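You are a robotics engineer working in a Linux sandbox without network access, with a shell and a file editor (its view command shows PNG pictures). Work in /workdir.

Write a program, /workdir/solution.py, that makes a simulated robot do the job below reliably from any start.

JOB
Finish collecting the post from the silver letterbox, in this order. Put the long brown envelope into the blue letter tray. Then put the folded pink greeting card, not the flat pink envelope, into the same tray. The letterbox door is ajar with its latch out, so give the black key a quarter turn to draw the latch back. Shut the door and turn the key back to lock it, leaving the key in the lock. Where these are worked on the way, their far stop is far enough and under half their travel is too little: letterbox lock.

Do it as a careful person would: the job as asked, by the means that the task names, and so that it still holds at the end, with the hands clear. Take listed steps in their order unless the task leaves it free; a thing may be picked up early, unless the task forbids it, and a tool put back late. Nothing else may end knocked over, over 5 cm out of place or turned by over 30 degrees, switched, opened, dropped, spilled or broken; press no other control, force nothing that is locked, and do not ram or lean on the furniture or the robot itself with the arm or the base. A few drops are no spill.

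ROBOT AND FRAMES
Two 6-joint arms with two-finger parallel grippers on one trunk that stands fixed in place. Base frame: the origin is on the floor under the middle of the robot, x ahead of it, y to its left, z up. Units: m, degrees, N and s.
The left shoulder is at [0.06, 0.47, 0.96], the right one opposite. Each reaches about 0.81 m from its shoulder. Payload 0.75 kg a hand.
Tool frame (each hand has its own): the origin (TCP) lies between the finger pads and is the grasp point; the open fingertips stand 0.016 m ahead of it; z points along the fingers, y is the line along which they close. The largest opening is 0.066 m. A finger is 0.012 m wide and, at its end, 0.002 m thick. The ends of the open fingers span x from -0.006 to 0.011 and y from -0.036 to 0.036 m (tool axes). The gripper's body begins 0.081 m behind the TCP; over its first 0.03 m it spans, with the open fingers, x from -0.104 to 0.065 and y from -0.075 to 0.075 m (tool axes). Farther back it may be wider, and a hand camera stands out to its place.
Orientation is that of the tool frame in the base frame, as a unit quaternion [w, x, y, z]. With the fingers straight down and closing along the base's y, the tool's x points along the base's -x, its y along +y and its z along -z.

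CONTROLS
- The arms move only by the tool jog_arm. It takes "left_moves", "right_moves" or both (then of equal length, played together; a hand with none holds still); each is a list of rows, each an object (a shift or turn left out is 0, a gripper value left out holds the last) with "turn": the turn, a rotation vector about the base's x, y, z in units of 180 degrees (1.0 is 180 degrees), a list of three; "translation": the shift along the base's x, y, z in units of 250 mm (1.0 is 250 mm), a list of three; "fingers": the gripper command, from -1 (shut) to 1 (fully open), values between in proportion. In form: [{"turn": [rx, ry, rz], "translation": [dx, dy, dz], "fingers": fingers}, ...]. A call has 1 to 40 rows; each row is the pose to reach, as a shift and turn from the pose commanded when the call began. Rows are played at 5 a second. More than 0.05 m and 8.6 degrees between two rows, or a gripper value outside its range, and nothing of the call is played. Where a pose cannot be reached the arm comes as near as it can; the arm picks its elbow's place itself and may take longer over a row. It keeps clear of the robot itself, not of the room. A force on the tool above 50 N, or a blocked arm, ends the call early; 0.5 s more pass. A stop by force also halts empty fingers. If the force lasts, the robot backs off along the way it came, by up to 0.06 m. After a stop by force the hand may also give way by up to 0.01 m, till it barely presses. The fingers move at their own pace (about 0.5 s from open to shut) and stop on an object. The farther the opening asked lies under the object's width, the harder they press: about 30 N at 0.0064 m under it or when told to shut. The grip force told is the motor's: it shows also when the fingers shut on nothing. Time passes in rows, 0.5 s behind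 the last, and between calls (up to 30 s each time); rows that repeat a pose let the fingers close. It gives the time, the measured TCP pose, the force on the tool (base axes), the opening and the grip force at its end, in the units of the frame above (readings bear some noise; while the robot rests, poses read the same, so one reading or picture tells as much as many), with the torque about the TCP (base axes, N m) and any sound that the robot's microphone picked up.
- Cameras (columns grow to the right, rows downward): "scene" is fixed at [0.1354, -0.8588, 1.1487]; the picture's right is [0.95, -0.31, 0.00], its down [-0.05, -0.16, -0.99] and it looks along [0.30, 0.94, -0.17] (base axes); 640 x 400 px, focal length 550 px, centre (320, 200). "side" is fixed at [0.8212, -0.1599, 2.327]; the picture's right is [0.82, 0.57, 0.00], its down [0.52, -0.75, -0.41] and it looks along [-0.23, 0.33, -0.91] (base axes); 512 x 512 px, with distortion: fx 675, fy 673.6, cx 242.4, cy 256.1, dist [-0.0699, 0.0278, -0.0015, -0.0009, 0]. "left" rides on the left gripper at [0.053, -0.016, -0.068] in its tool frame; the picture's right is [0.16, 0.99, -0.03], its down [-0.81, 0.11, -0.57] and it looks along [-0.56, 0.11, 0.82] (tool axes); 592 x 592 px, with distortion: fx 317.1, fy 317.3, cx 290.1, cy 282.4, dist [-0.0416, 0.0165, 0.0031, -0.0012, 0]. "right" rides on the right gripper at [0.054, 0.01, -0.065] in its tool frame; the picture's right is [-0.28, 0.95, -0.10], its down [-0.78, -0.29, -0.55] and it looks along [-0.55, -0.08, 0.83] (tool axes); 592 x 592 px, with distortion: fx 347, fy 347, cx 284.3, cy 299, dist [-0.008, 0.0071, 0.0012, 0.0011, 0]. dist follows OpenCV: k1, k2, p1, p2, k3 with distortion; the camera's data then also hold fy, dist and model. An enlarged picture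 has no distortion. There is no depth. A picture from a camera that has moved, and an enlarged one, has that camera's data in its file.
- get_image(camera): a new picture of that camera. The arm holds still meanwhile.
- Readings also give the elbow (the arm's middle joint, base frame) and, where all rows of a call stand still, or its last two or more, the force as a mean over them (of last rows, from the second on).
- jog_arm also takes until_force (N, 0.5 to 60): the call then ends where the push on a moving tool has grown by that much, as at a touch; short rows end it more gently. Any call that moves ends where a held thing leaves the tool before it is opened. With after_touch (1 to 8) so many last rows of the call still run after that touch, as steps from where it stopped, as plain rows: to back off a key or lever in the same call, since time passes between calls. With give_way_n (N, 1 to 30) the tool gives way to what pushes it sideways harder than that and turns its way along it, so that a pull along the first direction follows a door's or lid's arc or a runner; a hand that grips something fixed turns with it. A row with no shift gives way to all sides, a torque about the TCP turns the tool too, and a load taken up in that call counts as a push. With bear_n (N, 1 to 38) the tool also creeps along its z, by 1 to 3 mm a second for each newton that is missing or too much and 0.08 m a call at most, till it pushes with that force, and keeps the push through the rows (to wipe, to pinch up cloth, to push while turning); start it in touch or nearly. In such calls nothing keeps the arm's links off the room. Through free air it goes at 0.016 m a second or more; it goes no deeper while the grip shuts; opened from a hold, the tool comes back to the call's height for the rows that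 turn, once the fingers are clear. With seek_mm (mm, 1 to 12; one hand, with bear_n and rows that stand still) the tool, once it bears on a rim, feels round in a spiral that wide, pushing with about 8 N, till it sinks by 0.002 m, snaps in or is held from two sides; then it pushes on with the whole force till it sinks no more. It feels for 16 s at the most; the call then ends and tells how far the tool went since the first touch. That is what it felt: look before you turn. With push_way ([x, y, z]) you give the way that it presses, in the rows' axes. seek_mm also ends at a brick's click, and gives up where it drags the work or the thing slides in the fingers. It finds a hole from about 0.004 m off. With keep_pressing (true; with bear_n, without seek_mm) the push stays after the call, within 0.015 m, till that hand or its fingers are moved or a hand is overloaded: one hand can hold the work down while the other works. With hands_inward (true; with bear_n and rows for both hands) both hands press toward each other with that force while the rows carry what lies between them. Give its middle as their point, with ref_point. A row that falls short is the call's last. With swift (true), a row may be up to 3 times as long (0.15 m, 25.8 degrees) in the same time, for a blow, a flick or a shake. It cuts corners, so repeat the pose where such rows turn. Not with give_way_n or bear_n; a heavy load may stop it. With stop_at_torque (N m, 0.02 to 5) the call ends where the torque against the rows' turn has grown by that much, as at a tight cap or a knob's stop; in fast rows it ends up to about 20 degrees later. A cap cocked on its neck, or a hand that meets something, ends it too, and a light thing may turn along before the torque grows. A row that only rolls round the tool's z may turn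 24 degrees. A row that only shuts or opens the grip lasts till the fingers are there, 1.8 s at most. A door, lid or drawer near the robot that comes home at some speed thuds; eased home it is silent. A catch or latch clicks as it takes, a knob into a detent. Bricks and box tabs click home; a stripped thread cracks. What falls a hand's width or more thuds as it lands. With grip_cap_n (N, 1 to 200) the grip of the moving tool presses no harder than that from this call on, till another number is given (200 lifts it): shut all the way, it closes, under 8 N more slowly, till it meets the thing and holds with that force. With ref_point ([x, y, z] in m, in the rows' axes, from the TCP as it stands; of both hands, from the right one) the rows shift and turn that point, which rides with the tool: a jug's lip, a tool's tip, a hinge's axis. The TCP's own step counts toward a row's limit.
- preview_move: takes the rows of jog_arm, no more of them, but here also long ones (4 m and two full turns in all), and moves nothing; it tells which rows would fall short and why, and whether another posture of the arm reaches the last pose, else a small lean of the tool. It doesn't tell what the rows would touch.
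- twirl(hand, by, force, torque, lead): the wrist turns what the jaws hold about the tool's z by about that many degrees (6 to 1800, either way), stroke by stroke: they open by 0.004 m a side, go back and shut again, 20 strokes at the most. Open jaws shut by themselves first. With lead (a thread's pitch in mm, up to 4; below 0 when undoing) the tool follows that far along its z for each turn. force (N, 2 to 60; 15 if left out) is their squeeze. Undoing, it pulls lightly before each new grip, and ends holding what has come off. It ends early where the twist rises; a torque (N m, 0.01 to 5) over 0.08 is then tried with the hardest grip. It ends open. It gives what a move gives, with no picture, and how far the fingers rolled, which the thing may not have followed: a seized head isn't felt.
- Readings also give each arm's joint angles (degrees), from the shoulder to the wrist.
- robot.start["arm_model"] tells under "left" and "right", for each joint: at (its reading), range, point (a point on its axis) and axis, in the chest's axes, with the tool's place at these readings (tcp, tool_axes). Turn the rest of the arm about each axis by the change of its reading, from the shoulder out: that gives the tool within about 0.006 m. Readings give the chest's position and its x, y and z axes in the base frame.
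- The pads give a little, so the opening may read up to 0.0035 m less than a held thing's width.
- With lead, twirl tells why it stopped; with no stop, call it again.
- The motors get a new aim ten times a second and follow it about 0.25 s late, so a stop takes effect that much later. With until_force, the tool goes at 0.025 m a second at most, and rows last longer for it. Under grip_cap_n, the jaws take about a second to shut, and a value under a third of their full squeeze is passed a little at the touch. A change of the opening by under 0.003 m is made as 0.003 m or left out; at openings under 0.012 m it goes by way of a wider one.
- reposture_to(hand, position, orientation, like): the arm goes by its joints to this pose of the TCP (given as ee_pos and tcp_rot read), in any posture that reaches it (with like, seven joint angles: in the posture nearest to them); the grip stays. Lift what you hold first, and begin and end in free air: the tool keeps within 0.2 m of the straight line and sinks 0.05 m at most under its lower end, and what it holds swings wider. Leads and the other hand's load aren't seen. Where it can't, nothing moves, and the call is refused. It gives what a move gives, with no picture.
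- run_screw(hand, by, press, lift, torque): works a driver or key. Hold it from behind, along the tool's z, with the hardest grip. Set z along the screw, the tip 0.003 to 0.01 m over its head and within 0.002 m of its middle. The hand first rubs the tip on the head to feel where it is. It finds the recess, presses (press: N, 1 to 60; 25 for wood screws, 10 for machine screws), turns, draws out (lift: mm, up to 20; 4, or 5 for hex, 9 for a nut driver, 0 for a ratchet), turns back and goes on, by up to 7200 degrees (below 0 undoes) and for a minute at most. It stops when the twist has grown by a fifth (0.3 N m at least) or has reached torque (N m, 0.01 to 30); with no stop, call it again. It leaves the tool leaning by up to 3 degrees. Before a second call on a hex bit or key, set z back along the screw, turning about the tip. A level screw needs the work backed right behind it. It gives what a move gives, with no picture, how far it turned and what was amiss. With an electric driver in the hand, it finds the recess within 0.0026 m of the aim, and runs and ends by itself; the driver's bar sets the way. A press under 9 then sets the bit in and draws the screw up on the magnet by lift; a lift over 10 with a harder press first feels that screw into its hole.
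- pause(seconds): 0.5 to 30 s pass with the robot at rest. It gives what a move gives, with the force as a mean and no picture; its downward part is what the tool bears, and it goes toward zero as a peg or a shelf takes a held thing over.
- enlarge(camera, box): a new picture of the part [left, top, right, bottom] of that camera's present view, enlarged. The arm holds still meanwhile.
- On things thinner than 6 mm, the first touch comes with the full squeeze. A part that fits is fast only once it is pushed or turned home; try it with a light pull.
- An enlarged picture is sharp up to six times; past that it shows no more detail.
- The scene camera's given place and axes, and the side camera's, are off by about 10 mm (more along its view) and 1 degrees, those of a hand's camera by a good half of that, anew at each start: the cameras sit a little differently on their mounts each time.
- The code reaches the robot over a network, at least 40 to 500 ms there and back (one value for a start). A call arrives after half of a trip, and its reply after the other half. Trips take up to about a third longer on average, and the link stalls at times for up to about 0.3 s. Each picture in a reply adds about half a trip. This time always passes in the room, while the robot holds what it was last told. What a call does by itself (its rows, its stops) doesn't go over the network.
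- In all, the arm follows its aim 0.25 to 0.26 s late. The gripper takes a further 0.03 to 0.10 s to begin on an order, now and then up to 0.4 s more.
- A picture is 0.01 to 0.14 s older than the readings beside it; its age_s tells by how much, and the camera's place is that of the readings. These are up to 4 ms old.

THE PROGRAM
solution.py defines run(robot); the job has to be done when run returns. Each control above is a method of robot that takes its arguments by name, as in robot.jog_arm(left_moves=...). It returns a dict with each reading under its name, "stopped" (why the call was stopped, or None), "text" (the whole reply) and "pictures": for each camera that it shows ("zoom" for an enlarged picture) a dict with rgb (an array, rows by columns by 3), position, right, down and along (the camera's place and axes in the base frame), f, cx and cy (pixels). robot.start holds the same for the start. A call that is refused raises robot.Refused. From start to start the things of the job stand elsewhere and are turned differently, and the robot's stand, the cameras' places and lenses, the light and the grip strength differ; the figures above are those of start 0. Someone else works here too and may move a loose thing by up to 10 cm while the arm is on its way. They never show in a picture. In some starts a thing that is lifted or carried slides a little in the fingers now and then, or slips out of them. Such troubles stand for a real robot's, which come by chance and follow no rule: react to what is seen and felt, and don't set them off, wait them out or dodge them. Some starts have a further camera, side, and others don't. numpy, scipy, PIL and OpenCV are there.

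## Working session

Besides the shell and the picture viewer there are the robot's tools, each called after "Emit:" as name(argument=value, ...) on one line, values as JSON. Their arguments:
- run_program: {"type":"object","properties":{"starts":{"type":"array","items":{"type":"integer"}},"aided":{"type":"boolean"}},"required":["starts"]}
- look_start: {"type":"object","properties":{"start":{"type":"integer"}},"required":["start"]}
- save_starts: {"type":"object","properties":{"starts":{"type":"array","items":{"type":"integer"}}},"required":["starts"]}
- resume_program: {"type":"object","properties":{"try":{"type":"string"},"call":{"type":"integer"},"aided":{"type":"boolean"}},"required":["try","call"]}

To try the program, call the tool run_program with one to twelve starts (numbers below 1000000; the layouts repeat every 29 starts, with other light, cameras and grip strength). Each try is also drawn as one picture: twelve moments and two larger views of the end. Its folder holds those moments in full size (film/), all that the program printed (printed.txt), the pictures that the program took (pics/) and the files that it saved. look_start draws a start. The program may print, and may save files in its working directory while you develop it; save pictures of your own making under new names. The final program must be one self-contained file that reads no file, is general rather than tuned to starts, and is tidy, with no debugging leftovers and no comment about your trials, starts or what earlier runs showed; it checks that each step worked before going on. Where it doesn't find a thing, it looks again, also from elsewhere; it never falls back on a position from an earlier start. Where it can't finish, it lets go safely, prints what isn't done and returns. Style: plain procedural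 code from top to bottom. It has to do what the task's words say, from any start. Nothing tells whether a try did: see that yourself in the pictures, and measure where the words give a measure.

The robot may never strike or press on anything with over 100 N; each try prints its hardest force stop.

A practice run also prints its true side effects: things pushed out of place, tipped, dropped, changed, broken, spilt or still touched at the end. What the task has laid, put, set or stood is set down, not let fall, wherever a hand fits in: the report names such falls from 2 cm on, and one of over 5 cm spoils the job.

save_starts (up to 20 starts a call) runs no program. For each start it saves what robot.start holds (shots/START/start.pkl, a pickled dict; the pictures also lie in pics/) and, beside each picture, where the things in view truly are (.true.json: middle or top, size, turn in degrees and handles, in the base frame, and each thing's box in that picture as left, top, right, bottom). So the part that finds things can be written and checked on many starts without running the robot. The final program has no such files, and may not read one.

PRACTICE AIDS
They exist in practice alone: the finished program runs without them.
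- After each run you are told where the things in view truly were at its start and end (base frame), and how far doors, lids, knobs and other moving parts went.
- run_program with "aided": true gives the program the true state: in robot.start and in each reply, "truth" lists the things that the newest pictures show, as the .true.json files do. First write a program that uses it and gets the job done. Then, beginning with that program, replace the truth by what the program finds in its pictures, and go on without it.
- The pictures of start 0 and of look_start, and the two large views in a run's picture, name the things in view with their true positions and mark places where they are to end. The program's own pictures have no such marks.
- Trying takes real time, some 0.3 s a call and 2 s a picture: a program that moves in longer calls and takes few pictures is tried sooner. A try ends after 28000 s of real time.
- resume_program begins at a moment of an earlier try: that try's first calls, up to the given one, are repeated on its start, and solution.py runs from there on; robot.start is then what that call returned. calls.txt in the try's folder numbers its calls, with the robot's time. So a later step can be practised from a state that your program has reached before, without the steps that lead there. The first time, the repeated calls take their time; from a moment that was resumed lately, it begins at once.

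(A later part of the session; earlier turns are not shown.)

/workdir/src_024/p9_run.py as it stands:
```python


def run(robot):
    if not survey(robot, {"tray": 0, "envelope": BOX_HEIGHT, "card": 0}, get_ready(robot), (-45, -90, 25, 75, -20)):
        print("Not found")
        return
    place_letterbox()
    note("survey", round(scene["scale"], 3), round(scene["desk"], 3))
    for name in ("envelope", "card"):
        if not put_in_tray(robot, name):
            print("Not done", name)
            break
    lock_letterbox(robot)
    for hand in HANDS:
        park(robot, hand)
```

```bash
cd /workdir && cat src/p1_arm.py src/p2_shapes.py
```

```text
"""Put the brown envelope and the pink card into the blue tray, then shut and lock the letterbox.

Poses are 4 x 4 matrices, lengths are metres and angles degrees.
"""
import itertools

import cv2
import numpy as np
from scipy.optimize import least_squares
from scipy.spatial.distance import cdist
from scipy.spatial.transform import Rotation

# ---------------------------------------------------------------- frames

X, Y, Z = 0, 1, 2


def turn(axis, degrees):
    """Rotation about a coordinate axis; an array of angles gives an array of poses."""
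    angle = np.radians(degrees)
    pose = np.tile(np.eye(4), np.shape(angle) + (1, 1))
    i, j = (axis + 1) % 3, (axis + 2) % 3
    pose[..., i, i] = pose[..., j, j] = np.cos(angle)
    pose[..., j, i] = np.sin(angle)
    pose[..., i, j] = -pose[..., j, i]
    return pose


def shift(x=0.0, y=0.0, z=0.0):
    offset = np.stack(np.broadcast_arrays(x, y, z), axis=-1)
    pose = np.tile(np.eye(4), offset.shape[:-1] + (1, 1))
    pose[..., :3, 3] = offset
    return pose


def nudge(six):
    """Pose from a shift and a rotation vector in radians."""
    pose = np.eye(4)
    pose[:3, :3] = cv2.Rodrigues(np.array(six[3:], float))[0]
    pose[:3, 3] = six[:3]
    return pose


def inverse(pose):
    return np.linalg.inv(pose)


def apply(pose, points):
    return np.asarray(points, float) @ pose[:3, :3].T + pose[:3, 3]


def heading(vector):
    return np.degrees(np.arctan2(vector[1], vector[0]))


def wrap(degrees, period=360):
    return (degrees + period / 2) % period - period / 2


def difference(start, end):
    """Shift and rotation vector, in base axes, that lead from one pose to another."""
    rotation = Rotation.from_matrix(end[:3, :3] @ start[:3, :3].T)
    return end[:3, 3] - start[:3, 3], rotation.as_rotvec(degrees=True)


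def between(start, end, step=0.015):
    """Poses along the straight way from start (left out) to end."""
    move, spin = difference(start, end)
    count = int(max(np.linalg.norm(move) / step, np.linalg.norm(spin) / 6)) + 1
    poses = np.tile(start, (count, 1, 1))
    part = np.arange(1, count + 1)[:, None] / count
    poses[:, :3, :3] = Rotation.from_rotvec(part * spin, degrees=True).as_matrix() @ start[:3, :3]
    poses[:, :3, 3] += part * move
    return poses


def pointing(yaw, pitch, roll):
    """Tool orientation: fingers heading yaw, dipped by pitch; at roll 0 the camera hangs below."""
    return turn(Z, yaw) @ turn(Y, 90 + np.asarray(pitch)) @ turn(Z, roll)


# ---------------------------------------------------------------- kinematics

HANDS = ("left", "right")
OTHER = {"left": "right", "right": "left"}
SHOULDER = {"left": np.array([0.06, 0.47, 0.96]), "right": np.array([0.06, -0.47, 0.96])}
JOINT_SIGN = {"left": np.array([-1, 1, 1, -1, 1, -1]), "right": np.ones(6)}
UPPER_ARM, FOREARM, WRIST_TO_TCP, ELBOW_OFFSET = 0.3059, 0.3, 0.1997, 11.23
JOINT_LOW = np.array([-170, -75, 22, -171, -102, -171])
JOINT_HIGH = np.array([170, 69, 165, 171, 123, 171])
FULL_OPENING = 0.066
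PADS = np.array([0.0025, 0, 0.013])  # where the fingers pinch, in the tool frame


def link_poses(hand, joints):
    """Frames of upper arm (at the shoulder), forearm (at the elbow) and tool; z runs along each."""
    q = np.moveaxis(np.asarray(joints, float), -1, 0)
    upper = shift(*SHOULDER[hand]) @ turn(Z, q[0]) @ turn(Y, q[1] + ELBOW_OFFSET)
    fore = upper @ shift(z=UPPER_ARM) @ turn(Y, q[2] - ELBOW_OFFSET)
    wrist = fore @ shift(z=FOREARM) @ turn(Z, q[3]) @ turn(Y, q[4]) @ turn(Z, q[5])
    return upper, fore, wrist @ shift(z=WRIST_TO_TCP)


def tool_pose(hand, joints):
    return link_poses(hand, joints)[2]


def joints_for(hand, poses, bend):
    """Joint angles for tool poses, with the wrist bent the way of bend (+1 or -1)."""
    wrist = poses[..., :3, 3] - WRIST_TO_TCP * poses[..., :3, 2] - SHOULDER[hand]
    x, y, z = np.moveaxis(wrist, -1, 0)
    cosine = (x * x + y * y + z * z - UPPER_ARM**2 - FOREARM**2) / (2 * UPPER_ARM * FOREARM)
    elbow = np.arccos(np.clip(cosine, -1, 0.985))
    lean = np.arctan2(np.hypot(x, y), z)
    lean = lean - np.arctan2(FOREARM * np.sin(elbow), UPPER_ARM + FOREARM * np.cos(elbow))
    waist, lean, elbow = np.degrees([np.arctan2(y, x), lean, elbow])
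    m = turn(Y, -lean - elbow) @ turn(Z, -waist) @ poses
    angles = np.degrees([np.arctan2(bend * m[..., 1, 2], bend * m[..., 0, 2]),
                         bend * np.arccos(np.clip(m[..., 2, 2], -1, 1)),
                         np.arctan2(bend * m[..., 2, 1], -bend * m[..., 2, 0])])
    return np.stack([waist, lean - ELBOW_OFFSET, elbow + ELBOW_OFFSET, *angles], axis=-1)


# ---------------------------------------------------------------- moving

# Each arm's true joint angles are those that it reads plus an offset, which the cameras measure.
arms = {hand: {"offset": np.zeros(6), "trim": np.zeros(6)} for hand in HANDS}


def set_offset(hand, offset):
    joints = arms[hand]["read"] + offset
    arms[hand].update(offset=offset, joints=joints, pose=tool_pose(hand, joints))


def take_readings(reply):
    for hand in HANDS:
        w, x, y, z = reply[hand + "_tcp_rot"]
        pose = shift(*reply[hand + "_ee_pos"])
        pose[:3, :3] = Rotation.from_quat([x, y, z, w]).as_matrix()
        joints = np.delete(reply[hand + "_joint angles"], 2) * JOINT_SIGN[hand]
        finer = joints_for(hand, pose, 1 if joints[4] > 0 else -1)
        arms[hand].update(opening=reply[hand + "_grip_width"],
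                          read=finer if np.abs(finer - joints).max() < 0.7 else joints)
        set_offset(hand, arms[hand]["offset"])


def command_for(hand, joints, way):
    """The command that brings the soft joints to these angles, moving each the given way."""
    load = 0.4 + 4.0 * np.sin(np.radians(joints[1] + joints[2]))
    load += 6.6 * np.sin(np.radians(joints[1] + ELBOW_OFFSET))
    sag = np.array([0, 0.17 + 0.159 * load, 0.3, 0, 0.17, 0])
    friction = np.array([0.14, 0.44 + 0.089 * abs(load), 0.42, 0.15, 0.27, 0.1])
    return joints - arms[hand]["offset"] - arms[hand]["trim"] - sag + way * friction


def reposture(robot, hand, command):
    """Go to a command by the joints. Returns whether the arm did."""
    pose = tool_pose(hand, command)
    x, y, z, w = Rotation.from_matrix(pose[:3, :3]).as_quat()
    try:
        reply = robot.reposture_to(hand=hand, position=pose[:3, 3].tolist(), orientation=[w, x, y, z],
                                   like=np.insert(command * JOINT_SIGN[hand], 2, 0).tolist())
    except robot.Refused:
        return False
    take_readings(reply)
    arms[hand]["aim"] = arms[hand]["read"] if reply["stopped"] else command
    return not reply["stopped"]


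def reset_aim(robot, hand):
    """Command the pose that the arm rests in, so that later rows count from a known pose."""
    arms[hand]["aim"] = arms[hand]["read"]
    reposture(robot, hand, command_for(hand, arms[hand]["joints"], 0))


def subdivide(hand, start, end, step, angle):
    """Joint angles from start (left out) to end, so close that the tool moves by step and angle."""
    probe = tool_pose(hand, np.linspace(start, end, 9))
    moves = np.linalg.norm(np.diff(probe[:, :3, 3], axis=0), axis=1)
    traces = np.einsum("nij,nij->n", probe[1:, :3, :3], probe[:-1, :3, :3])
    spins = np.degrees(np.arccos(np.clip((traces - 1) / 2, -1, 1)))
    count = max(8 * moves.max() / step, 8 * spins.max() / angle, np.abs(end - start).max() / angle)
    return list(np.linspace(start, end, int(count) + 2)[1:])


def play(robot, hand, commands, opening=None, swift=False):
    """Send joint commands as tool rows. Returns whether all of them were played."""
    arm = arms[hand]
    for first in range(0, len(commands), 40):
        chunk, rows = commands[first:first + 40], []
        for pose in tool_pose(hand, chunk):
            move, spin = difference(tool_pose(hand, arm["aim"]), pose)
            rows.append({"translation": (move / 0.25).tolist(), "turn": (spin / 180).tolist()})
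            if opening is not None:
                rows[-1]["fingers"] = float(2 * opening / FULL_OPENING - 1)
        reply = robot.jog_arm(**{hand + "_moves": rows}, swift=swift)
        take_readings(reply)
        arm.update(aim=chunk[-1], slipped="left the tool" in str(reply["stopped"]))
        if reply["stopped"] or "out of reach" in reply["text"] or np.abs(arm["read"] - arm["aim"]).max() > 12:
            note("ASTRAY", arm["joints"], arm["aim"], [l[-75:] for l in reply["text"].split("\n") if "out of reach" in l])
            reset_aim(robot, hand)
            return False
    return True


def aimed_by_wrist(hand, joints, pose):
    """The joint angles with the wrist turned so that the pads come nearest to their place in a pose."""
    wrist = apply(tool_pose(hand, joints), [0, 0, -WRIST_TO_TCP])
    arm = pose[:3, :3] @ (PADS + [0, 0, WRIST_TO_TCP])
    wanted = apply(pose, PADS) - wrist
    aimed = nudge([*wrist, *np.cross(arm, wanted) / (arm @ wanted)])
    aimed[:3, :3] = aimed[:3, :3] @ pose[:3, :3]
    return joints + wrap(joints_for(hand, aimed @ shift(z=WRIST_TO_TCP), np.sign(joints[4])) - joints)


def within_range(hand, joints):
    """The nearest joint angles that the arm has; the wrist makes up for shoulder and elbow."""
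    offset = arms[hand]["offset"]
    nearest = np.clip(joints, JOINT_LOW - 2 + offset, JOINT_HIGH + 0.3 + offset)
    return nearest if np.allclose(nearest[:3], joints[:3]) else aimed_by_wrist(hand, nearest, tool_pose(hand, joints))


def with_wrist_flips(start, path):
    """Add corners so that the other joints rest while the wrist bends through straight."""
    corners = [start]
    for corner in path:
        last = corners[-1]
        if last[4] * corner[4] < 0:
            straight = last + (corner - last) * last[4] / (last[4] - corner[4])
            corners += [straight + [0, 0, 0, 0, np.clip(end[4], -18, 18), 0] for end in (last, corner)]
        corners.append(corner)
    return corners[1:]


def follow(robot, hand, path, step=0.035, opening=None, swift=False):
    """Move through joint angles. Returns whether the move ran to its end."""
    arm = arms[hand]
    previous = resting = arm["joints"]
    commands, way = [arm["aim"]], np.zeros(6)
    for corner in with_wrist_flips(previous, [within_range(hand, joints) for joints in path]):
        for previous in subdivide(hand, previous, corner, step, min(7.5, 3 + 200 * step)):
            moving = np.abs(previous - resting) > 0.1
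            way = np.where(moving, np.sign(previous - resting), way)
            resting = np.where(moving, previous, resting)
            commands += subdivide(hand, commands[-1], command_for(hand, previous, way), 0.048, 8.3)
    return play(robot, hand, commands[:0:-3 if swift else -1][::-1], opening, swift)


def straight_path(hand, joints, poses, step=0.015):
    """Joint angles that lead the tool from a posture straight through the poses."""
    way = [tool_pose(hand, joints)]
    for pose in np.reshape(poses, (-1, 4, 4)):
        way.extend(between(way[-1], pose, step))
    path = joints_for(hand, np.array(way[1:]), np.sign(joints[4]))
    return np.unwrap(np.vstack([joints, path]), period=360, axis=0)[1:]


def glide(robot, hand, poses, step=0.015, opening=None):
    return follow(robot, hand, straight_path(hand, arms[hand]["joints"], poses, step), 1.2 * step, opening)


def pads_miss(hand, pose):
    """How far the pads lie beside and short of their place in the given pose."""
    miss = apply(inverse(arms[hand]["pose"]) @ pose, PADS) - PADS
    return np.hypot(*miss[:2]), miss[2]


def settle(robot, hand, pose, tolerance=0.002):
    """Go to a pose in free air and correct until the readings agree with it."""
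    arm = arms[hand]
    for _ in range(8):
        beside, short = pads_miss(hand, pose)
        turned = np.linalg.norm(difference(arm["pose"], pose)[1])
        note("~%.0f/%.0f" % (beside * 1000, short * 1000))
        if beside > 0.008 or abs(short) > 1.5 * tolerance or turned > 5:
            goal = within_range(hand, straight_path(hand, arm["joints"], pose)[-1])
            if not glide(robot, hand, pose):
                return False
            arm["trim"] = np.clip(arm["trim"] + 0.3 * np.clip(arm["joints"] - goal, -1, 1), -1.5, 1.5)
        elif beside > tolerance:
            follow(robot, hand, [aimed_by_wrist(hand, arm["joints"], pose)])
        else:
            break
    return np.hypot(*pads_miss(hand, pose)) < 0.005


def set_opening(robot, hand, opening):
    return play(robot, hand, [command_for(hand, arms[hand]["joints"], 0)] * 3, opening)

# ---------------------------------------------------------------- shapes
# Sizes are nominal; the cameras measure the factor scene["scale"] that they are multiplied by.

STAND_TOP = np.array(list(itertools.product(np.linspace(-0.25, 0.2, 16), np.linspace(-0.62, 0.62, 40), [0.82])))
ARM_FEET = [place + apply(shift(z=z), radius * turn(Z, range(0, 360, 30))[:, :3, 0])
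            for place in SHOULDER.values() for z, radius in ((-0.11, 0.09), (-0.05, 0.075), (0.02, 0.06))]
BOX_HALF = np.array([0.048, 0.103, 0.14])  # x runs into the box, y towards the hinge
BOX_HINGE = np.array([-0.0428, 0.0823, -0.003])  # from the box's middle, level with the lock
BOX_UNDER_ENVELOPE, AJAR = np.array([-0.0095, -0.028, -0.14]), 25  # first guesses for the search
ENVELOPE_LENGTH, ENVELOPE_WIDTH = 0.22, 0.115
TRAY_LENGTH, TRAY_WIDTH, TRAY_HEIGHT = 0.3255, 0.2395, 0.06
CARD_HEIGHT, CARD_WIDTH, CARD_SPREAD = 0.1415, 0.1015, 15.5

# The door's frame has its origin where the lock's axis meets the panel; x runs into the box.
DOOR_HINGE = np.array([0.002, 0.1388, 0.0])
DOOR_EXTENT = np.array([[-0.006, -0.031, -0.121], [0.008, 0.141, 0.127]])
KEY_BOW, BOW_RADIUS, BOW_THICKNESS = np.array([-0.015, 0.0, 0.0]), 0.0112, 0.005
PUSH_SPOT = np.array([-0.004, 0.0, 0.04])

# The picture on the door, by how much blue light its inks take: leaves, lettering and a bouquet.
PRINT_CELL, PRINT_LEFT, PRINT_TOP, PRINT_SHADES = 0.003, 0.126, 0.0945, " .:-=+*#%@"
DOOR_PRINT = """
|+++*+#+*.                            .:-++==+|
|++++++=*                             :*+=+===|
|=++==+:=.                            ::==*+=+|
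|=+=+==:--                            =---=-==|
|-==+-::                                .:.=--|
|:.:=. =                                +  :-=|
|=:-.  .                                :  -: |
|=  -                                      .- |
|   :  .                                   -  |
|      ....                                   |
|      :..                                    |
|                                             |
|                                             |
|                                             |
|                                             |
|                                             |
|        .     .     -   := .=    .* .=- .    |
|        +.    :*.:#::   =+  %:-  -*+=#+==    |
|      .:=*    .* -%-:   #:::::-. =.#:::#     |
|      :#.-    == -*=*  .@:.::--   ++.-:=:    |
|     --#   +  -*:++=*= :%:.::--  :%*=%:++    |
|     *-#  .=+ -* :..:   #:.:.::  :@#-%-++    |
|    =*:#  +-* -#-#.:%   #:++ =*  =#+%@-*+    |
|    ...%--%:  -#.%.:%   #:++.=*  .+= #:++    |
|       =**=    . =..:   = :: :.   -: =.-:    |
|                                             |
|                          ::                 |
|                          --.                |
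|                     ...::--    .            |
|                   .:--=+-==: ...            |
|                 -=--=+**+++=--:             |
|              .  :===-=*#++*+=-.: :.         |
|              .::-=*+**=**+++*+=:--:         |
|              ::=-++=##+=+++*#*=-=:          |
|              .:=-=++#**-*#**#*+--           |
|             ::-=*##+**++*+**+++=-           |
|             .--=#%#*=+*+*+**#***:           |
|             .=:*#%*-  +-:=-==+++=.          |
|            ..+=*##=: .-:+-:=++==-           |
|            :-=-++*=:.-. =*+-*=++-.          |
|           :-===++=+=== .-+-=##++-:.         |
|            :.-+*++**#*--*+-=*#+-.:.         |
|             :.:=+===%#*###++**=-            |
|             :   +==+%+=*%##-=-.             |
|                 :.:-#*=+**+-.               |
|                      *%=+-:-.               |
|                      .+    -.               |
|                     ..:   .-.               |
|                       .                     |
|                     .-*:                    |
|                    -=#*++.                  |
|                   .-+**===                  |
|                    -=*+=-=                  |
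|                   .-:+=---                  |
|                   ..:=-...                  |
|                      .                      |
"""


def box_corners(low, high):
    return np.array(list(itertools.product(*zip(low, high))))


def wall(start, end, height):
    return np.array([[*start, 0], [*end, 0], [*end, height], [*start, height]])


def tray_parts():
    """Floor and walls; the side towards +x is low between two corner stubs."""
    x, y = TRAY_LENGTH / 2, TRAY_WIDTH / 2
    rim = [(x, y - 0.025), (x, y), (-x, y), (-x, -y), (x, -y), (x, 0.025 - y)]
    walls = [wall(a, b, TRAY_HEIGHT) for a, b in zip(rim, rim[1:])]
    return walls + [box_corners((-x, -y, 0), (x, y, 0.007))]


def card_parts():
    """Two leaves standing on their lower edges; they open towards +x."""
    x, y = CARD_WIDTH * turn(Z, CARD_SPREAD)[:2, 0]
    return [wall((-x / 2, 0), (x / 2, side * y), CARD_HEIGHT) for side in (-1, 1)]


def rectangle(x, y):
    return np.array([(-1, -1, 0), (1, -1, 0), (1, 1, 0), (-1, 1, 0)]) * [x, y, 0] / 2


def fallen_card_parts():
    """One leaf lying flat and the other rising over it; they open towards +x."""
    leaf = rectangle(CARD_WIDTH, CARD_HEIGHT)
    return [leaf, apply(shift(-CARD_WIDTH / 2) @ turn(Y, -2 * CARD_SPREAD) @ shift(CARD_WIDTH / 2), leaf)]


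def finger_parts(opening, whole=False):
    """The fingers' tips, or the whole fingers, in the tool frame."""
    points = [(-2.6, 0, 16), (7.3, 0, 16), (-2.6, 1.5, 16), (7.3, 1.5, 16),
              (-14.7, 3.2, -20), (12, 3.2, -20), (-12, 16.6, -20), (14.8, 16.6, -20)]
    if whole:
        points += [(-32, 4, -70), (-32, 36, -70), (22, 4, -55), (22, 34, -50)]
    points = np.array(points) / 1000 + [0, opening / 2, 0]
    return [points, points * [1, -1, 1]]


# Each shape is a list of convex parts, given by their corners.
SHAPES = {"envelope": [rectangle(ENVELOPE_WIDTH, ENVELOPE_LENGTH)], "tray": tray_parts(),
          "card": card_parts(), "fallen card": fallen_card_parts()}
LEVELS = {"envelope": 2 * BOX_HALF[2], "door": BOX_HALF[2] + BOX_HINGE[2]}  # the others stand on the desk
```

```bash
cd /workdir && cat src/p7_lock.py src/p9_run.py
```

```text
# ---------------------------------------------------------------- the lock

LATCH_OUT, LATCH_IN = 0, 90  # the lock's two stops
WORKING_ANGLES = {LATCH_IN: (16, 12, 20), LATCH_OUT: (-1.2,)}  # the door's, for turning to each stop
KEY_PLAY, STIFF_PRY = 17, 8


def ajar():
    return wrap(heading(scene["box"][:, 0]) - heading(scene["door"][:, 0]))


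def box_behind(door, angle):
    """The box's pose if its door stands ajar by that angle."""
    return door @ shift(*scene["scale"] * DOOR_HINGE) @ turn(Z, angle) @ shift(*-scene["scale"] * BOX_HINGE)


def expect_door(door, angle):
    suppose("door", door)
    scene["box"] = box_behind(scene["door"], angle)


def observe_door(view):
    """Learn the door's place from a view. Returns its pose as that view shows it, or None."""
    angle = ajar()
    for swing in (0, 12, -12, -24):
        door, match, quality = find_door(view, swung(scene["door"], swing))
        note("door", round(quality, 2), six(scene["door"], door))
        if quality > 0.7:
            expect_door(door, angle)
            learn({"view": view, "name": "door", "match": match, "pose": door})
            place_view(view)
            return find_door(view, scene["door"])[0]
    return None


def observe_box(view, door):
    """Learn the box's heading: that along which the lines on its top run."""
    light = np.log(view["smooth"].mean(axis=2) + 15)
    hidden = np.float32(view["blind"] | grow(silhouette(view, door, [scene["scale"] * box_corners(*DOOR_EXTENT)]), 3))
    x, y = np.meshgrid(np.arange(-0.1, 0.07, 0.001), np.linspace(-0.08, 0.08, 50))
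    top = scene["scale"] * np.stack([x, y, 0 * x + BOX_HALF[2]], axis=-1)
    angles, scores = np.arange(-6, 60, 0.5), []
    for angle in angles:
        pixels = project(view, apply(box_behind(door, angle), top))
        slopes = np.clip(np.gradient(sample(light, pixels), axis=1), -0.08, 0.08) * (sample(hidden, pixels, 1.0) == 0)
        scores.append(np.sum(slopes.mean(axis=0) ** 2))
    note("BOX", angles[np.argmax(scores)], "%.1f" % (max(scores) / np.median(scores)), state())
    scene["box"] = box_behind(scene["door"], angles[np.argmax(scores)])


def observe_key(view, door):
    """Learn the key's twist from its dark bow. Returns whether the bow shows in front of the lock."""
    rim = BOW_RADIUS * turn(Z, range(0, 360, 20))[:, :3, 0]
    bow = scene["scale"] * (KEY_BOW + np.vstack([rim + [0, 0, side * BOW_THICKNESS / 2] for side in (-1, 1)]))
    middle = apply(door, bow.mean(axis=0))
    zoom = 3000 * np.linalg.norm(middle - view["pose"][:3, 3]) / view["lens"][0, 0]
    warp = np.diag([zoom, zoom, 1])
    warp[:2, 2] = 80 - zoom * project(view, middle)
    dark = cv2.warpAffine(-brightness(view), warp[:2], (160, 160), borderMode=cv2.BORDER_REPLICATE)
    crop = dict(view, lens=warp @ view["lens"], rgb=dark)
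    scores = {}
    for twist in range(-30, 121, 3):
        shape = np.float32(silhouette(crop, door @ turn(X, twist), [bow]))[3:-3, 3:-3]
        shape -= cv2.GaussianBlur(shape, (0, 0), 6)
        scores[twist] = cv2.matchTemplate(dark, shape, cv2.TM_CCORR).max() / (np.linalg.norm(shape) + 1e-6)
    key["twist"] = max(scores, key=scores.get)
    note("KEY", key["twist"], round(max(scores.values())), state())
    return scores[key["twist"]] > 8


def look_at_letterbox(robot, plan):
    """Look down on the letterbox with the hand of a plan. Returns whether it was found."""
    hand = plan["hand"]
    park(robot, OTHER[hand])
    corners = apply(scene["box"], scene["scale"] * box_corners((-0.09, -0.09, -0.07), (0.03, 0.09, 0.14)))
    for eye in ((-0.27, 0, 0.27), (-0.35, -0.08, 0.33)):
        posture = viewpoint(open_views[hand], corners, plan["joints"][0], eye=apply(scene["box"], eye))
        travel(robot, hand, posture, opening=FULL_OPENING)
        view = take_view(robot, hand)
        door = observe_door(view)
        if door is not None:
            observe_box(view, door)
            return True
    return False


def look_at_key(robot, hand):
    """Look at door and key from close by. Returns the door's pose as seen, or None."""
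    view = take_view(robot, hand)
    door = observe_door(view)
    if door is None or not observe_key(view, door):
        return None
    return shift(*door[:3, 3]) @ turn(Z, heading(scene["door"][:, 0]))


def push_door(robot, plan):
    """Swing the door by pushing it with the fingertips."""
    hand, pushed = plan["hand"], swung(scene["door"], plan["swing"])
    before = scene["door"] @ shift(-0.03) @ plan["grip"]
    note("push", hand, round(plan["cost"], 1), plan["index"])
    if travel(robot, hand, plan["joints"][0], opening=0.0) and settle(robot, hand, before, 0.004):
        glide(robot, hand, pushed @ plan["grip"], 0.004)
        expect_door(pushed, ajar() - plan["swing"])
        glide(robot, hand, before, 0.006)


def pry_angle(hand, thickness):
    """How far the hand is twisted against the bow, by how far the bow has pried the fingers open."""
    angles = np.radians(np.arange(50))
    widths = 0.0093 * np.tan(angles) + thickness / np.cos(angles)
    return np.interp(arms[hand]["opening"], widths, np.degrees(angles))


def let_go(robot, hand):
    """Open the fingers round the key.

    Near the locked position the key is free to rattle out, so the upper finger beds it in its slot.
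    """
    if key["twist"] < 20:
        held = arms[hand]["pose"]
        for opening, lower in ((0.0, 0.005), (0.005, 0.0055), (0.0085, 0.0065)):
            glide(robot, hand, shift(z=-lower) @ held, 0.004, opening)
        glide(robot, hand, held, 0.0007)


def twist_to(robot, plan, twist, lags, swing=0.0):
    """Twist the pinched key, swinging the door meanwhile. Returns whether the move ran to its end.

    The move is brisk, because the letterbox creeps about for as long as a stiff lock rocks it.
    """
    hand, door, lean = plan["hand"], scene["door"], plan["lean"]
    arm = arms[hand]
    start = key["twist"] + difference(key_pose(door, key["twist"], lean), arm["pose"])[1] @ door[:3, 0]
    span, key["twist"] = abs(twist - start), twist
    poses = np.array([key_pose(swung(door, part * swing), start + part * (twist - start), lean,
                               lag=np.interp(part * span, (0, min(span, 50)), lags))
                      for part in np.linspace(0, 1, int(span / 7) + 2)])
    poses[:, :3, 3] += arm["pose"][:3, 3] - poses[0, :3, 3]
    path = np.unwrap(joints_for(hand, poses, np.sign(arm["joints"][4])), period=360, axis=0)
    return follow(robot, hand, arm["joints"] + path[1:] - path[0], swift=True)


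def twist_key(robot, plan, stop):
    """Turn the pinched key until the lock is felt at a stop, and untwist. Returns whether it got there."""
    hand, way = plan["hand"], np.sign(stop - 45)
    thickness, pry = arms[hand]["opening"], 0
    lack = way * (stop - key["twist"]) + KEY_PLAY + key.get("pry", 0)  # what the lock still has to turn
    step = 150 if key.get("pry", 0) > STIFF_PRY else 52
    while True:
        step = min(step, lack + 6, way * (plan["reach"] - key["twist"]))
        pressing = min(step / 60, 1.5) if stop == LATCH_OUT and lack > 35 else 0  # till the latch is behind the frame
        if not twist_to(robot, plan, key["twist"] + way * step, (way * pry, way * key.get("pry", 0)), pressing):
            return False
        pry = pry_angle(hand, thickness)
        note("t%.0f w%.1f" % (key["twist"], arms[hand]["opening"] * 1000), state())
        lack = way * (stop - key["twist"]) + KEY_PLAY + pry
        if lack < 4 or pry > key.setdefault("pry", pry) + 9 or way * (plan["reach"] - key["twist"]) < 1:
            break
        step = 150 if key["pry"] > STIFF_PRY else 20
    if twist_to(robot, plan, stop - way * (lack if lack > 4 else 0), (way * pry, 0)):
        let_go(robot, hand)
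    return lack < 4


def stroke(robot, plan, door, stop):
    """Pinch the key, swing the door by it as planned, turn it and let go. Returns if it met the stop."""
    hand, lean, turned = plan["hand"], plan["lean"], False
    set_opening(robot, hand, 0.035)
    if settle(robot, hand, key_pose(door, key["twist"], lean), 0.001):
        set_opening(robot, hand, 0.0)
        note("held", arms[hand]["opening"], 1000 * key["aside"])
        if 0.002 < arms[hand]["opening"] < 0.008:
            door = swung(door, plan["swing"])
            expect_door(door, max(0, ajar() - plan["swing"]))
            if glide(robot, hand, key_pose(door, key["twist"], lean), 0.004):
                turned = twist_key(robot, plan, stop)
        set_opening(robot, hand, 0.025 if arms[hand]["opening"] > 0.002 else 0.016)
    glide(robot, hand, arms[hand]["pose"] @ shift(z=-KEY_READY), 0.006)
    set_opening(robot, hand, FULL_OPENING)
    return turned


def plan_turning(stop):
    """The next move towards having the lock at a stop and the door as that needs: a stroke or a push."""
    door, angles = scene["door"], WORKING_ANGLES[stop]
    goal = stop + np.sign(stop - 45) * (KEY_PLAY + key.get("pry", 28) + 10)
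    plans = [plan_stroke(door, max(0, ajar() - angle), key["twist"], goal) for angle in angles]
    plan = min(plans, key=lambda plan: plan["cost"] - 0.6 * (plan is plans[0]))
    note("stroke", plan["hand"], plan["lean"], round(plan["reach"]), round(plan["cost"], 1), "ajar", round(ajar(), 1))
    swing = ajar() - max(0, min(angles) - 2)
    if swing > 7 and plan["cost"] > PUSH_COST + plan_stroke(swung(door, swing), 0, key["twist"], goal)["cost"]:
        return plan_push(door, swing)
    return plan


def turn_key(robot, stop):
    """Turn the key to a stop, with the door swung as that needs. Returns whether it is seen to stand there."""
    for _ in range(8):
        if not look_at_letterbox(robot, plan_turning(stop)):
            return False
        plan = plan_turning(stop)
        hand, planned = plan["hand"], key["twist"]
        if plan["cost"] >= IMPOSSIBLE:
            return False
        park(robot, OTHER[hand])
        if "grip" in plan:
            push_door(robot, plan)
        elif travel(robot, hand, plan["joints"][0], opening=FULL_OPENING):
            settle(robot, hand, key_pose(scene["door"], planned, plan["lean"], KEY_READY), 0.003)
            door = look_at_key(robot, hand)
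            if door is not None and abs(key["twist"] - planned) < 20:
                turned = stroke(robot, plan, door, stop)
                door = look_at_key(robot, hand)
                if door is not None:
                    slide = apply(inverse(arms[hand]["pose"]) @ door, scene["scale"] * KEY_BOW)[0]
                    note("s%.0f/1" % (1000 * slide))
                    if turned and abs(key["twist"] - stop) < 13:
                        return True
                    key["aside"] = np.clip(key["aside"] + 0.001 * np.sign(slide) * (abs(slide) > 0.008), -0.002, 0.001)
    return False


def lock_letterbox(robot):
    """Draw the latch back, shut the door and lock it. Returns whether it is seen shut with the key in."""
    for _ in range(2):
        if not (turn_key(robot, LATCH_IN) and turn_key(robot, LATCH_OUT)
                and look_at_letterbox(robot, plan_turning(LATCH_OUT))):
            return False
        if ajar() < 4:
            return True
    return False


# ---------------------------------------------------------------- the job

def do_job(robot):
    """Work through the steps in their order. Returns what isn't done, or None."""
    views = get_ready(robot)
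    if not find(robot, ["envelope"], views):
        return "the brown envelope wasn't found, so nothing was begun"
    place_letterbox()
    if not (find(robot, ["card"], views) and find(robot, ["tray"], views)):
        return "the card or the tray wasn't found, so nothing was begun"
    place_letterbox()
    note("survey", round(scene["scale"], 3), round(scene["desk"], 3))
    if not put_in_tray(robot, ["envelope"]):
        return "the envelope and the card aren't in the tray, and the letterbox isn't locked"
    if not put_in_tray(robot, ["card", "fallen card"]):
        return "the card isn't in the tray, and the letterbox isn't locked"
    if not lock_letterbox(robot):
        return "the letterbox isn't seen to be shut and locked with its key in"
    return None


def run(robot):
    undone = do_job(robot)
    for hand in HANDS:
        park(robot, hand)
    note("END", undone, state(), ks())
    if undone:
        print("Not done:", undone)
```

```bash
cd /workdir && cat src/p3_see.py src/p4_things.py
```

```text
# ---------------------------------------------------------------- what is believed
# One vector holds all unknowns, with a covariance; every good sighting improves it.

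JOINT_DOUBT = (0.7, 0.7, 0.7, 2.2, 1.8, 2.4)  # offsets of an arm's joints
CAMERA_DOUBT = (0.01, 0.01, 0.015, 0.014, 0.014, 0.014)  # error of a fixed camera's pose
PLACE_DOUBT = (0.1, 0.1, 0.002, 30)  # a thing's x, y, nominal height over the desk, and heading
DOUBTS = {"room": (0.06, 0.06), "left": JOINT_DOUBT, "right": JOINT_DOUBT,
          "scene": CAMERA_DOUBT, "side": CAMERA_DOUBT, **dict.fromkeys([*SHAPES, "door"], PLACE_DOUBT)}
SLOT = {name: slice(end - len(DOUBTS[name]), end)
        for name, end in zip(DOUBTS, itertools.accumulate(map(len, DOUBTS.values())))}

belief = {"covariance": np.diag(np.concatenate(list(DOUBTS.values())) ** 2)}
belief["mean"] = np.pad([1.03, 0.71], (0, len(belief["covariance"]) - 2))  # scale and desk height first
scene = {}  # the scale, the desk's height and the poses of the things, as they are believed to be
mounts = {}  # each hand camera's pose in its tool frame
casts = {}  # the colour in which each camera shows white


def place_of(name, values):
    scale, desk = values[SLOT["room"]]
    x, y, level, yaw = values[SLOT[name]]
    return shift(x, y, desk + scale * level) @ turn(Z, yaw)


def believe(values):
    belief["mean"] = values
    scene["scale"], scene["desk"] = values[SLOT["room"]]
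    scene.update({name: place_of(name, values) for name in scene if name in SLOT})
    for hand in HANDS:
        set_offset(hand, values[SLOT[hand]])


def suppose(name, pose):
    """Forget where a thing was: it is now somewhere near pose."""
    slot, values, covariance = SLOT[name], belief["mean"].copy(), belief["covariance"]
    values[slot] = *pose[:2, 3], LEVELS.get(name, 0), heading(pose[:, 0])
    covariance[slot, :] = covariance[:, slot] = 0
    covariance[slot, slot] = np.diag(PLACE_DOUBT) ** 2
    scene[name] = pose
    believe(values)


def learn(sighting):
    """Improve the belief by a sighting. Returns False, and keeps it, if the two disagree."""
    view, name, match = sighting["view"], sighting["name"], sighting["match"]
    distance = np.linalg.norm(sighting["pose"][:3, 3] - view["pose"][:3, 3])
    blur = np.hypot(0.3, 0.001 * view["lens"][0, 0] / distance)
    weights = 1 / np.hypot(5.5 * blur, 3 * edge_misses(view, sighting["pose"], match) ** 2)
    root = np.linalg.cholesky(belief["covariance"])
    wobble = np.repeat([0.002, 0.006], 3) * (1 if view["camera"] in HANDS else 0.2)

    def misses(steps):
        values = belief["mean"] + root @ steps[6:]
        moved = dict(view, pose=camera_pose(view, values) @ nudge(steps[:6] * wobble))
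        resize = np.diag([values[0] / scene["scale"]] * 3 + [1])
        return np.r_[steps, weights * edge_misses(moved, place_of(name, values) @ resize, match)]

    fit = least_squares(misses, np.zeros(len(root) + 6), method="lm", max_nfev=600)
    note("chi%.0f" % (2 * fit.cost))
    if 2 * fit.cost > 35:
        return False
    belief["covariance"] = root @ inverse(fit.jac.T @ fit.jac)[6:, 6:] @ root.T
    believe(belief["mean"] + root @ fit.x[6:])
    return True


# ---------------------------------------------------------------- pictures

def make_view(picture, camera):
    """An undistorted picture with its camera's data."""
    rgb = np.ascontiguousarray(picture["rgb"], np.uint8)
    lens = np.array([[picture["f"], 0, picture["cx"]],
                     [0, picture.get("fy", picture["f"]), picture["cy"]], [0, 0, 1]])
    bend = np.array(picture.get("dist", np.zeros(5)), float)
    maps = cv2.initUndistortRectifyMap(lens, bend, None, lens, rgb.shape[1::-1], cv2.CV_32FC1)
    given = shift(*picture["position"])
    axes = np.transpose([picture["right"], picture["down"], picture["along"]])
    given[:3, :3] = Rotation.from_matrix(axes).as_matrix()
    view = {"camera": camera, "lens": lens, "given": given,
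            "rgb": cv2.remap(rgb, *maps, cv2.INTER_LINEAR, borderMode=cv2.BORDER_REPLICATE),
            "border": cv2.remap(np.ones(rgb.shape[:2], np.uint8), *maps, cv2.INTER_NEAREST) == 0}
    view["smooth"] = cv2.GaussianBlur(view["rgb"].astype(np.float32), (0, 0), 0.9)
    if camera in HANDS:
        view.update(read=arms[camera]["read"], opening=arms[camera]["opening"])
        mounts.setdefault(camera, inverse(tool_pose(camera, view["read"])) @ given)
    place_view(view)
    return view


def camera_pose(view, values):
    camera = view["camera"]
    if camera in HANDS:
        return tool_pose(camera, view["read"] + values[SLOT[camera]]) @ mounts[camera]
    return view["given"] @ nudge(values[SLOT[camera]])


def place_view(view):
    """Put a view where its camera is believed to have been; blank out the robot's fingers and stand."""
    view["pose"] = camera_pose(view, belief["mean"])
    view["screened"] = view["border"].copy()
    if view["camera"] in HANDS:
        view["tool"] = view["pose"] @ inverse(mounts[view["camera"]])
        view["screened"] |= grow(silhouette(view, view["tool"], finger_parts(view["opening"], whole=True)), 4)
    view["blind"] = view["screened"] | silhouette(view, np.eye(4), [STAND_TOP, *ARM_FEET])


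def take_view(robot, camera):
    return make_view(robot.get_image(camera=camera)["pictures"][camera], camera)


def project(view, points):
    seen = (points - view["pose"][:3, 3]) @ view["pose"][:3, :3]
    lens = view["lens"]
    return seen[..., :2] / np.maximum(seen[..., 2:], 0.004) * lens[[0, 1], [0, 1]] + lens[:2, 2]


def rays(view, pixels):
    pixels = np.atleast_2d(pixels)
    return np.c_[pixels, np.ones(len(pixels))] @ inverse(view["lens"]).T @ view["pose"][:3, :3].T


def sample(image, pixels, outside=0.0):
    """Image values at a two-dimensional array of pixel positions."""
    return cv2.remap(image.astype(np.float32, copy=False), np.clip(pixels, -9, 9999).astype(np.float32),
                     None, cv2.INTER_LINEAR, borderValue=outside)


def brightness(view):
    return np.log(view["smooth"].max(axis=2) + 15)


def grow(mask, pixels):
    disc = cv2.getStructuringElement(cv2.MORPH_ELLIPSE, (2 * pixels + 1,) * 2)
    return cv2.dilate(mask.astype(np.uint8), disc) > 0


def blurred(image, weight, size):
    return cv2.GaussianBlur(image * weight, (0, 0), size) / (cv2.GaussianBlur(weight, (0, 0), size) + 1e-3)


def silhouette(view, pose, parts):
    mask = np.zeros(view["rgb"].shape[:2], np.uint8)
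    for part in parts:
        ahead = apply(inverse(view["pose"]) @ pose, part)[:, 2] > -0.02
        if ahead.any():
            pixels = np.clip(project(view, apply(pose, part[ahead])), -20000, 20000)
            cv2.fillPoly(mask, [cv2.convexHull(np.round(pixels).astype(np.int32))], 1)
    return mask > 0


def outline(view, pose, parts, spacing):
    """Points of a shape that lie on its outline in the view, with the outward normals there."""
    points, normals, hulls = [], [], []
    for part in parts:
        pixels = project(view, apply(pose, part))
        hull = cv2.convexHull(pixels.astype(np.float32), returnPoints=False).ravel()
        after = np.roll(hull, -1)
        edges = pixels[after] - pixels[hull]
        lengths = np.hypot(*edges.T) + 1e-9
        outward = edges[:, ::-1] * [1, -1] / lengths[:, None]
        hulls.append((outward, (outward * pixels[hull]).sum(axis=1)))
        counts = np.clip(lengths / spacing, 1, 150).astype(int)
        edge = np.repeat(range(len(hull)), counts)
        along = np.concatenate([(np.arange(count) + 0.5) / count for count in counts])[:, None]
        points.append(part[hull[edge]] * (1 - along) + part[after[edge]] * along)
        normals.append(outward[edge])
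    points, normals = np.vstack(points), np.vstack(normals)
    beside = project(view, apply(pose, points)) + normals
    free = np.all([(beside @ outward.T > limits).any(axis=1) for outward, limits in hulls], axis=0)
    return points[free], normals[free]


def edge_misses(view, pose, match):
    """Pixels by which matched points miss their edges."""
    points, pixels, normals = match
    return ((project(view, apply(pose, points)) - pixels) * normals).sum(axis=1)


def soften(misses, knee=1.0):
    """Residuals whose squares grow only slowly for outliers."""
    return np.sign(misses) * knee * np.sqrt(np.log1p((misses / knee) ** 2))


def fit_pose(view, match, pose, knee, noise, prior=None, steps=5):
    """Pose that best explains a match, for a thing that stands about upright.

    prior, if given, is the expected place and how far off its coordinates may be.
    """
    points, pixels, normals = match
    for _ in range(steps):
        placed = apply(pose, points)
        misses = edge_misses(view, pose, match)
        moved = project(view, placed + 1e-5 * np.eye(3)[:, None])
        slopes = (((moved - pixels) * normals).sum(axis=2) - misses).T / 1e-5
        weights = 1 / np.sqrt(1 + (misses / knee) ** 2) / noise
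        rows = [np.c_[slopes, np.cross(placed - pose[:3, 3], slopes), misses] * weights[:, None],
                np.eye(6, 7) / np.array([[0.1], [0.1], [0.1], [0.5], [0.5], [0.5]]),
                np.array([[0, 0, 0, 0, 1, 0, pose[0, 2]], [0, 0, 0, -1, 0, 0, pose[1, 2]]]) / 0.04]
        if prior:
            rows.append(np.c_[np.eye(3, 6), pose[:3, 3] - prior[0]] / np.reshape(prior[1], (-1, 1)))
        rows = np.vstack(rows)
        change = -np.linalg.lstsq(rows[:, :6], rows[:, 6], rcond=None)[0]
        pose = shift(*pose[:3, 3]) @ nudge(change) @ shift(*-pose[:3, 3]) @ pose
    return pose


def calibrate_mount(views):
    """Find a hand camera's true place from the outline of its open fingers."""
    view = dict(views[0], pose=np.eye(4))
    given = inverse(tool_pose(view["camera"], view["read"])) @ view["given"]
    light = np.mean([brightness(each) for each in views], axis=0)
    tips = finger_parts(view["opening"])
    spread = np.array([0.005, 0.005, 0.008, 0.008, 0.008, 0.008])

    def fingers_at(error):
        return inverse(given @ nudge(error * spread))

    def refine(error):
        for reach in (40, 24, 12, 6, 3, 1.5):
            points, normals = outline(view, fingers_at(error), tips, spacing=5)
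            pixels = project(view, apply(fingers_at(error), points))
            useful = (points[:, 2] > -0.015) & (sample(view["border"], pixels[None], 1.0)[0] == 0)
            points, normals, across = points[useful], normals[useful], normals[useful, None]
            line = pixels[useful, None] + np.arange(-reach, reach + 0.1, 0.25)[:, None] * across
            rise = sample(light, line + across) - sample(light, line - across)
            match = points, line[range(len(line)), rise.argmax(axis=1)], normals
            weight = np.clip(rise.max(axis=1) / 0.4, 0, 1)
            error = least_squares(lambda e: np.r_[
                weight * soften(edge_misses(view, fingers_at(e), match), reach / 3), 0.7 * e], error).x
        return weight.mean(), error

    seeds = itertools.product((-1, 1), (-1, 1), (-2, 0, 2))
    quality, error = max((refine(np.r_[seed, 0, 0, 0.0]) for seed in seeds), key=lambda fit: fit[0])
    mounts[view["camera"]] = given @ nudge(error * spread)
    note("mount", round(quality, 2))


# ---------------------------------------------------------------- the door

def print_template():
    rows = [[PRINT_SHADES.index(cell) for cell in row[1:-1]] for row in DOOR_PRINT.strip().split("\n")]
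    return cv2.resize(np.float32(rows) / 12.5, None, fx=2, fy=2, interpolation=cv2.INTER_CUBIC)


def print_points(cells):
    """Door-frame points of template pixels (column, row)."""
    across, down = np.moveaxis((cells + 0.5) * PRINT_CELL / 2, -1, 0)
    return scene["scale"] * np.stack([0 * across, PRINT_LEFT - across, PRINT_TOP - down], axis=-1)


def flatten_door(view, door, size, margin):
    """The door's ink as seen from straight ahead, and where it can be seen."""
    width, height = size[1] + 2 * margin, size[0] + 2 * margin
    cells = np.stack(np.meshgrid(np.arange(3 * width), np.arange(3 * height)), axis=-1)
    pixels = project(view, apply(door, print_points((cells - 1) / 3 - margin)))
    key = scene["scale"] * box_corners((-0.027, -0.013, -0.012), (0, 0.013, 0.012))
    hidden = view["blind"] | silhouette(view, door, [key])
    blue = cv2.resize(sample(view["rgb"][..., 2], pixels), (width, height), interpolation=cv2.INTER_AREA)
    seen = cv2.resize(sample(hidden, pixels, 1.0), (width, height), interpolation=cv2.INTER_AREA) == 0
    white = cv2.morphologyEx(cv2.blur(blue, (3, 3)) * seen, cv2.MORPH_DILATE, np.ones((37, 37)))
    white = blurred(white, np.float32(seen), 8)
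    return np.float32(np.clip(1 - blue / (white + 1), 0, 1) * seen), seen


def detail(image, weight, size):
    """An image's detail of about that size, with its contrast evened out against glare."""
    band = blurred(image, weight, size) - blurred(image, weight, 3 if size <= 1 else 8)
    return band * weight / np.sqrt(blurred(band**2, weight, 7) + 0.015**2)


def match_door(view, door, margin):
    """Match the door's print near a guessed pose. Returns the match and its correlation."""
    template = print_template()
    ink, seen = flatten_door(view, door, template.shape, margin)
    blur = 2.0 if margin > 20 else 1.0
    wanted, found = detail(template, np.ones_like(template), 0.8 * blur), detail(ink, np.float32(seen), blur)
    corner = cv2.minMaxLoc(cv2.matchTemplate(found, wanted, cv2.TM_CCORR))[3]
    warp = np.float32([[1, 0, corner[0]], [0, 1, corner[1]], [0, 0, 1]])
    try:
        if margin > 20:
            quality, warp[:2] = cv2.findTransformECC(wanted, found, warp[:2].copy(), cv2.MOTION_AFFINE,
                                                     (3, 40, 1e-4), np.uint8(seen), 1)
        else:
            quality, warp = cv2.findTransformECC(wanted, found, warp, cv2.MOTION_HOMOGRAPHY,
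                                                 (3, 60, 1e-5), np.uint8(seen), 1)
    except cv2.error:
        return None, 0.0
    cells = 6.0 * np.argwhere(cv2.blur(template, (5, 5))[::6, ::6] > 0.12)[:, ::-1]
    moved = cv2.perspectiveTransform(cells[None], warp)
    visible = sample(seen, moved)[0] > 0.9
    if visible.sum() < 25:
        return None, 0.0
    pixels = project(view, apply(door, print_points(moved[0, visible] - margin)))
    points = print_points(cells[visible])
    return (points.repeat(2, axis=0), pixels.repeat(2, axis=0), np.tile(np.eye(2), (len(points), 1))), quality


def find_door(view, door):
    """The door's pose, its match and the quality of that match, starting from a guess."""
    for margin in (40, 22, 22, 4, 4):
        match, quality = match_door(view, door, margin)
        if match is None:
            break
        door = fit_pose(view, match, door, knee=50.0, noise=6.0 if margin > 20 else 1.5)
    return door, match, quality



# ---------------------------------------------------------------- envelope, tray and card

# Middle of the hue, its range to either side, and the least saturation.
COLOURS = {"envelope": (36, 9, 0.33), "tray": (223, 16, 0.27),
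           "card": (342, 17, 0.24), "fallen card": (342, 17, 0.24)}


def parts_of(name):
    return [scene["scale"] * part for part in SHAPES[name]]


def calibrate_colours(views):
    """Find a camera's colour cast from what is bright and nearly grey, leaving out the beige floor."""
    greys = np.vstack([view["smooth"][::4, ::4].reshape(-1, 3) + 1 for view in views])
    greys = greys[greys.sum(axis=1) >= np.median(greys.sum(axis=1))]
    greys /= greys.mean(axis=1, keepdims=True)
    tint = np.ptp(greys, axis=1)
    greys = greys[tint <= max(0.35, np.percentile(tint, 20))]
    warmth = greys[:, 0] - greys[:, 2]
    casts[views[0]["camera"]] = np.median(greys[warmth < np.percentile(warmth, 15) + 0.14], axis=0)


def true_colours(view):
    """Hue, saturation and value, with the cast of light and camera taken out."""
    return np.moveaxis(cv2.cvtColor(np.float32(view["smooth"] / casts[view["camera"]]), cv2.COLOR_RGB2HSV), 2, 0)


def colour_mask(view, name, shaded=False):
    hue, saturation, value = true_colours(view)
    middle, spread, least = COLOURS[name]
    mask = (np.abs(wrap(hue - middle)) < spread) & (saturation > least) & (saturation * value > 5)
    if name == "envelope" and not shaded:
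        mask &= value > 0.8 * np.percentile(value, 75)
    mask = cv2.morphologyEx(np.uint8(mask & ~view["blind"]), cv2.MORPH_OPEN, np.ones((3, 3)))
    return cv2.morphologyEx(mask, cv2.MORPH_CLOSE, np.ones((5, 5)))


def patches(view, mask):
    """The largest patches of a mask, each as its middle and its free edge pixels."""
    contours = cv2.findContours(mask, cv2.RETR_EXTERNAL, cv2.CHAIN_APPROX_NONE)[0]
    found = []
    for contour in sorted(contours, key=cv2.contourArea, reverse=True)[:3]:
        moments = cv2.moments(contour)
        if moments["m00"] < 80:
            break
        rim = contour[:, 0].astype(float)
        along = np.roll(rim, -3, axis=0) - np.roll(rim, 3, axis=0)
        across = (along[:, ::-1] * [-1, 1] / (np.hypot(*along.T)[:, None] + 1e-9))[:, None]
        lines = rim[:, None] + np.arange(-1.5, 2.6, 0.25)[:, None] * across
        contrast = sample(view["smooth"], lines + across) - sample(view["smooth"], lines - across)
        edge = lines[range(len(rim)), np.linalg.norm(contrast, axis=2).argmax(axis=1)]
        edge = edge[sample(view["blind"], lines + across, 1.0).max(axis=1) == 0]
        if len(edge) > 30:
            found.append((np.array([moments["m10"], moments["m01"]]) / moments["m00"], edge))
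    return found


def match_outline(view, name, pose, edge):
    """Pair a hundred or so edge pixels with the nearest points on a thing's outline."""
    points, normals = outline(view, pose, parts_of(name), 2 + len(edge) / 150)
    pixels = edge[::len(edge) // 120 + 1]
    nearest = cdist(pixels, project(view, apply(pose, points))).argmin(axis=1)
    return points[nearest], pixels, normals[nearest]


def outline_support(view, name, pose, edge, tolerance):
    """The share of a thing's outline that is in view, and how well it agrees with the edge there."""
    points, _ = outline(view, pose, parts_of(name), tolerance)
    pixels = project(view, apply(pose, points))
    visible = sample(view["blind"], pixels[None], 1.0)[0] == 0
    near = cdist(pixels[visible], edge[::2]) < tolerance
    return visible.mean(), near.any(axis=1).sum() / (visible.sum() + 1) * np.sqrt(near.any(axis=0).mean())


def fit_shape(view, name, edge, poses, prior, coarse):
    """Fit a thing's shape to edge pixels from several poses and return the best as a sighting."""
    size = np.ptp(edge, axis=0).max()
    fine = 1 + size / 300
    for knees, keep in ((coarse, 4), ((0.04, 0.03, 0.02, 0.01, 0, 0), 1)):
        for knee in np.maximum(np.array(knees) * size, 0.7 * fine):
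            poses = [fit_pose(view, match_outline(view, name, pose, edge), pose, knee, 3 * knee, prior, 2)
                     for pose in poses]
        found = []
        for pose in poses:
            seen, agreement = outline_support(view, name, pose, edge, max(knee / 2, 2 * fine))
            agreement -= 0.01 * np.sum(((pose[:3, 3] - prior[0]) / prior[1]) ** 2)
            found.append({"pose": pose, "agreement": agreement, "score": agreement * seen**0.3})
        found.sort(key=lambda each: -each["score"])
        poses = [each["pose"] for each in found[:keep]]
    return dict(found[0], view=view, name=name, match=match_outline(view, name, poses[0], edge))


def sightings(view, name, height, doubt, shaded=False):
    """Fit a thing's shape to each patch of its colour; it stands at height, give or take doubt."""
    middle_height = np.vstack(parts_of(name))[:, 2].mean()
    yaws = range(0, 180, 45) if name == "envelope" else range(0, 360, 45 if name == "tray" else 30)
    found = []
    for middle, edge in patches(view, colour_mask(view, name, shaded)):
        eye, ray = view["pose"][:3, 3], rays(view, middle)[0]
        depth = (height + middle_height - eye[2]) / min(ray[2], -1e-3)
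        place = eye + ray * np.clip(depth, 0.08, 1.7) - [0, 0, middle_height]
        found.append(fit_shape(view, name, edge, [shift(*place) @ turn(Z, yaw) for yaw in yaws],
                               ([*place[:2], height], [1, 1, doubt]), (0.2, 0.1, 0.06)))
    return found


def track(view, name, pose):
    """The sighting of a thing close to where it is expected, or None."""
    mask = colour_mask(view, name, shaded=True)
    labels = cv2.connectedComponents(mask)[1]
    mask = mask * np.isin(labels, labels[grow(silhouette(view, pose, parts_of(name)), 10)])
    edges = [edge for _, edge in patches(view, mask)]
    if not edges:
        return None
    seeds = [shift(*offset) @ pose for offset in 0.02 * np.vstack([np.zeros(3), np.eye(3), -np.eye(3)])]
    return fit_shape(view, name, np.vstack(edges), seeds, (pose[:3, 3], 0.025), (0.08, 0.06))


def consensus(found):
    """The sightings, best first, that agree on the place which has the most support."""
    def agree(a, b):
        reach = sum(np.linalg.norm(each["pose"][:3, 3] - each["view"]["pose"][:3, 3]) for each in (a, b))
        return a["name"] == b["name"] and np.linalg.norm(a["pose"][:3, 3] - b["pose"][:3, 3]) < 0.04 + 0.08 * reach

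    found = [a for a in found if a["score"] > 0.55
             and min(np.linalg.norm(a["pose"][:3, 3] - SHOULDER[hand]) for hand in HANDS) < 1.0]
    groups = [[b for b in found if agree(a, b)] for a in found]
    group = max(groups, key=lambda group: sum(b["score"] ** 2 for b in group), default=[])
    return sorted(group, key=lambda a: -a["score"] - 0.1 * sum(
        b["score"] * (a["pose"][:3, 0] @ b["pose"][:3, 0] > 0.95) for b in group))
```

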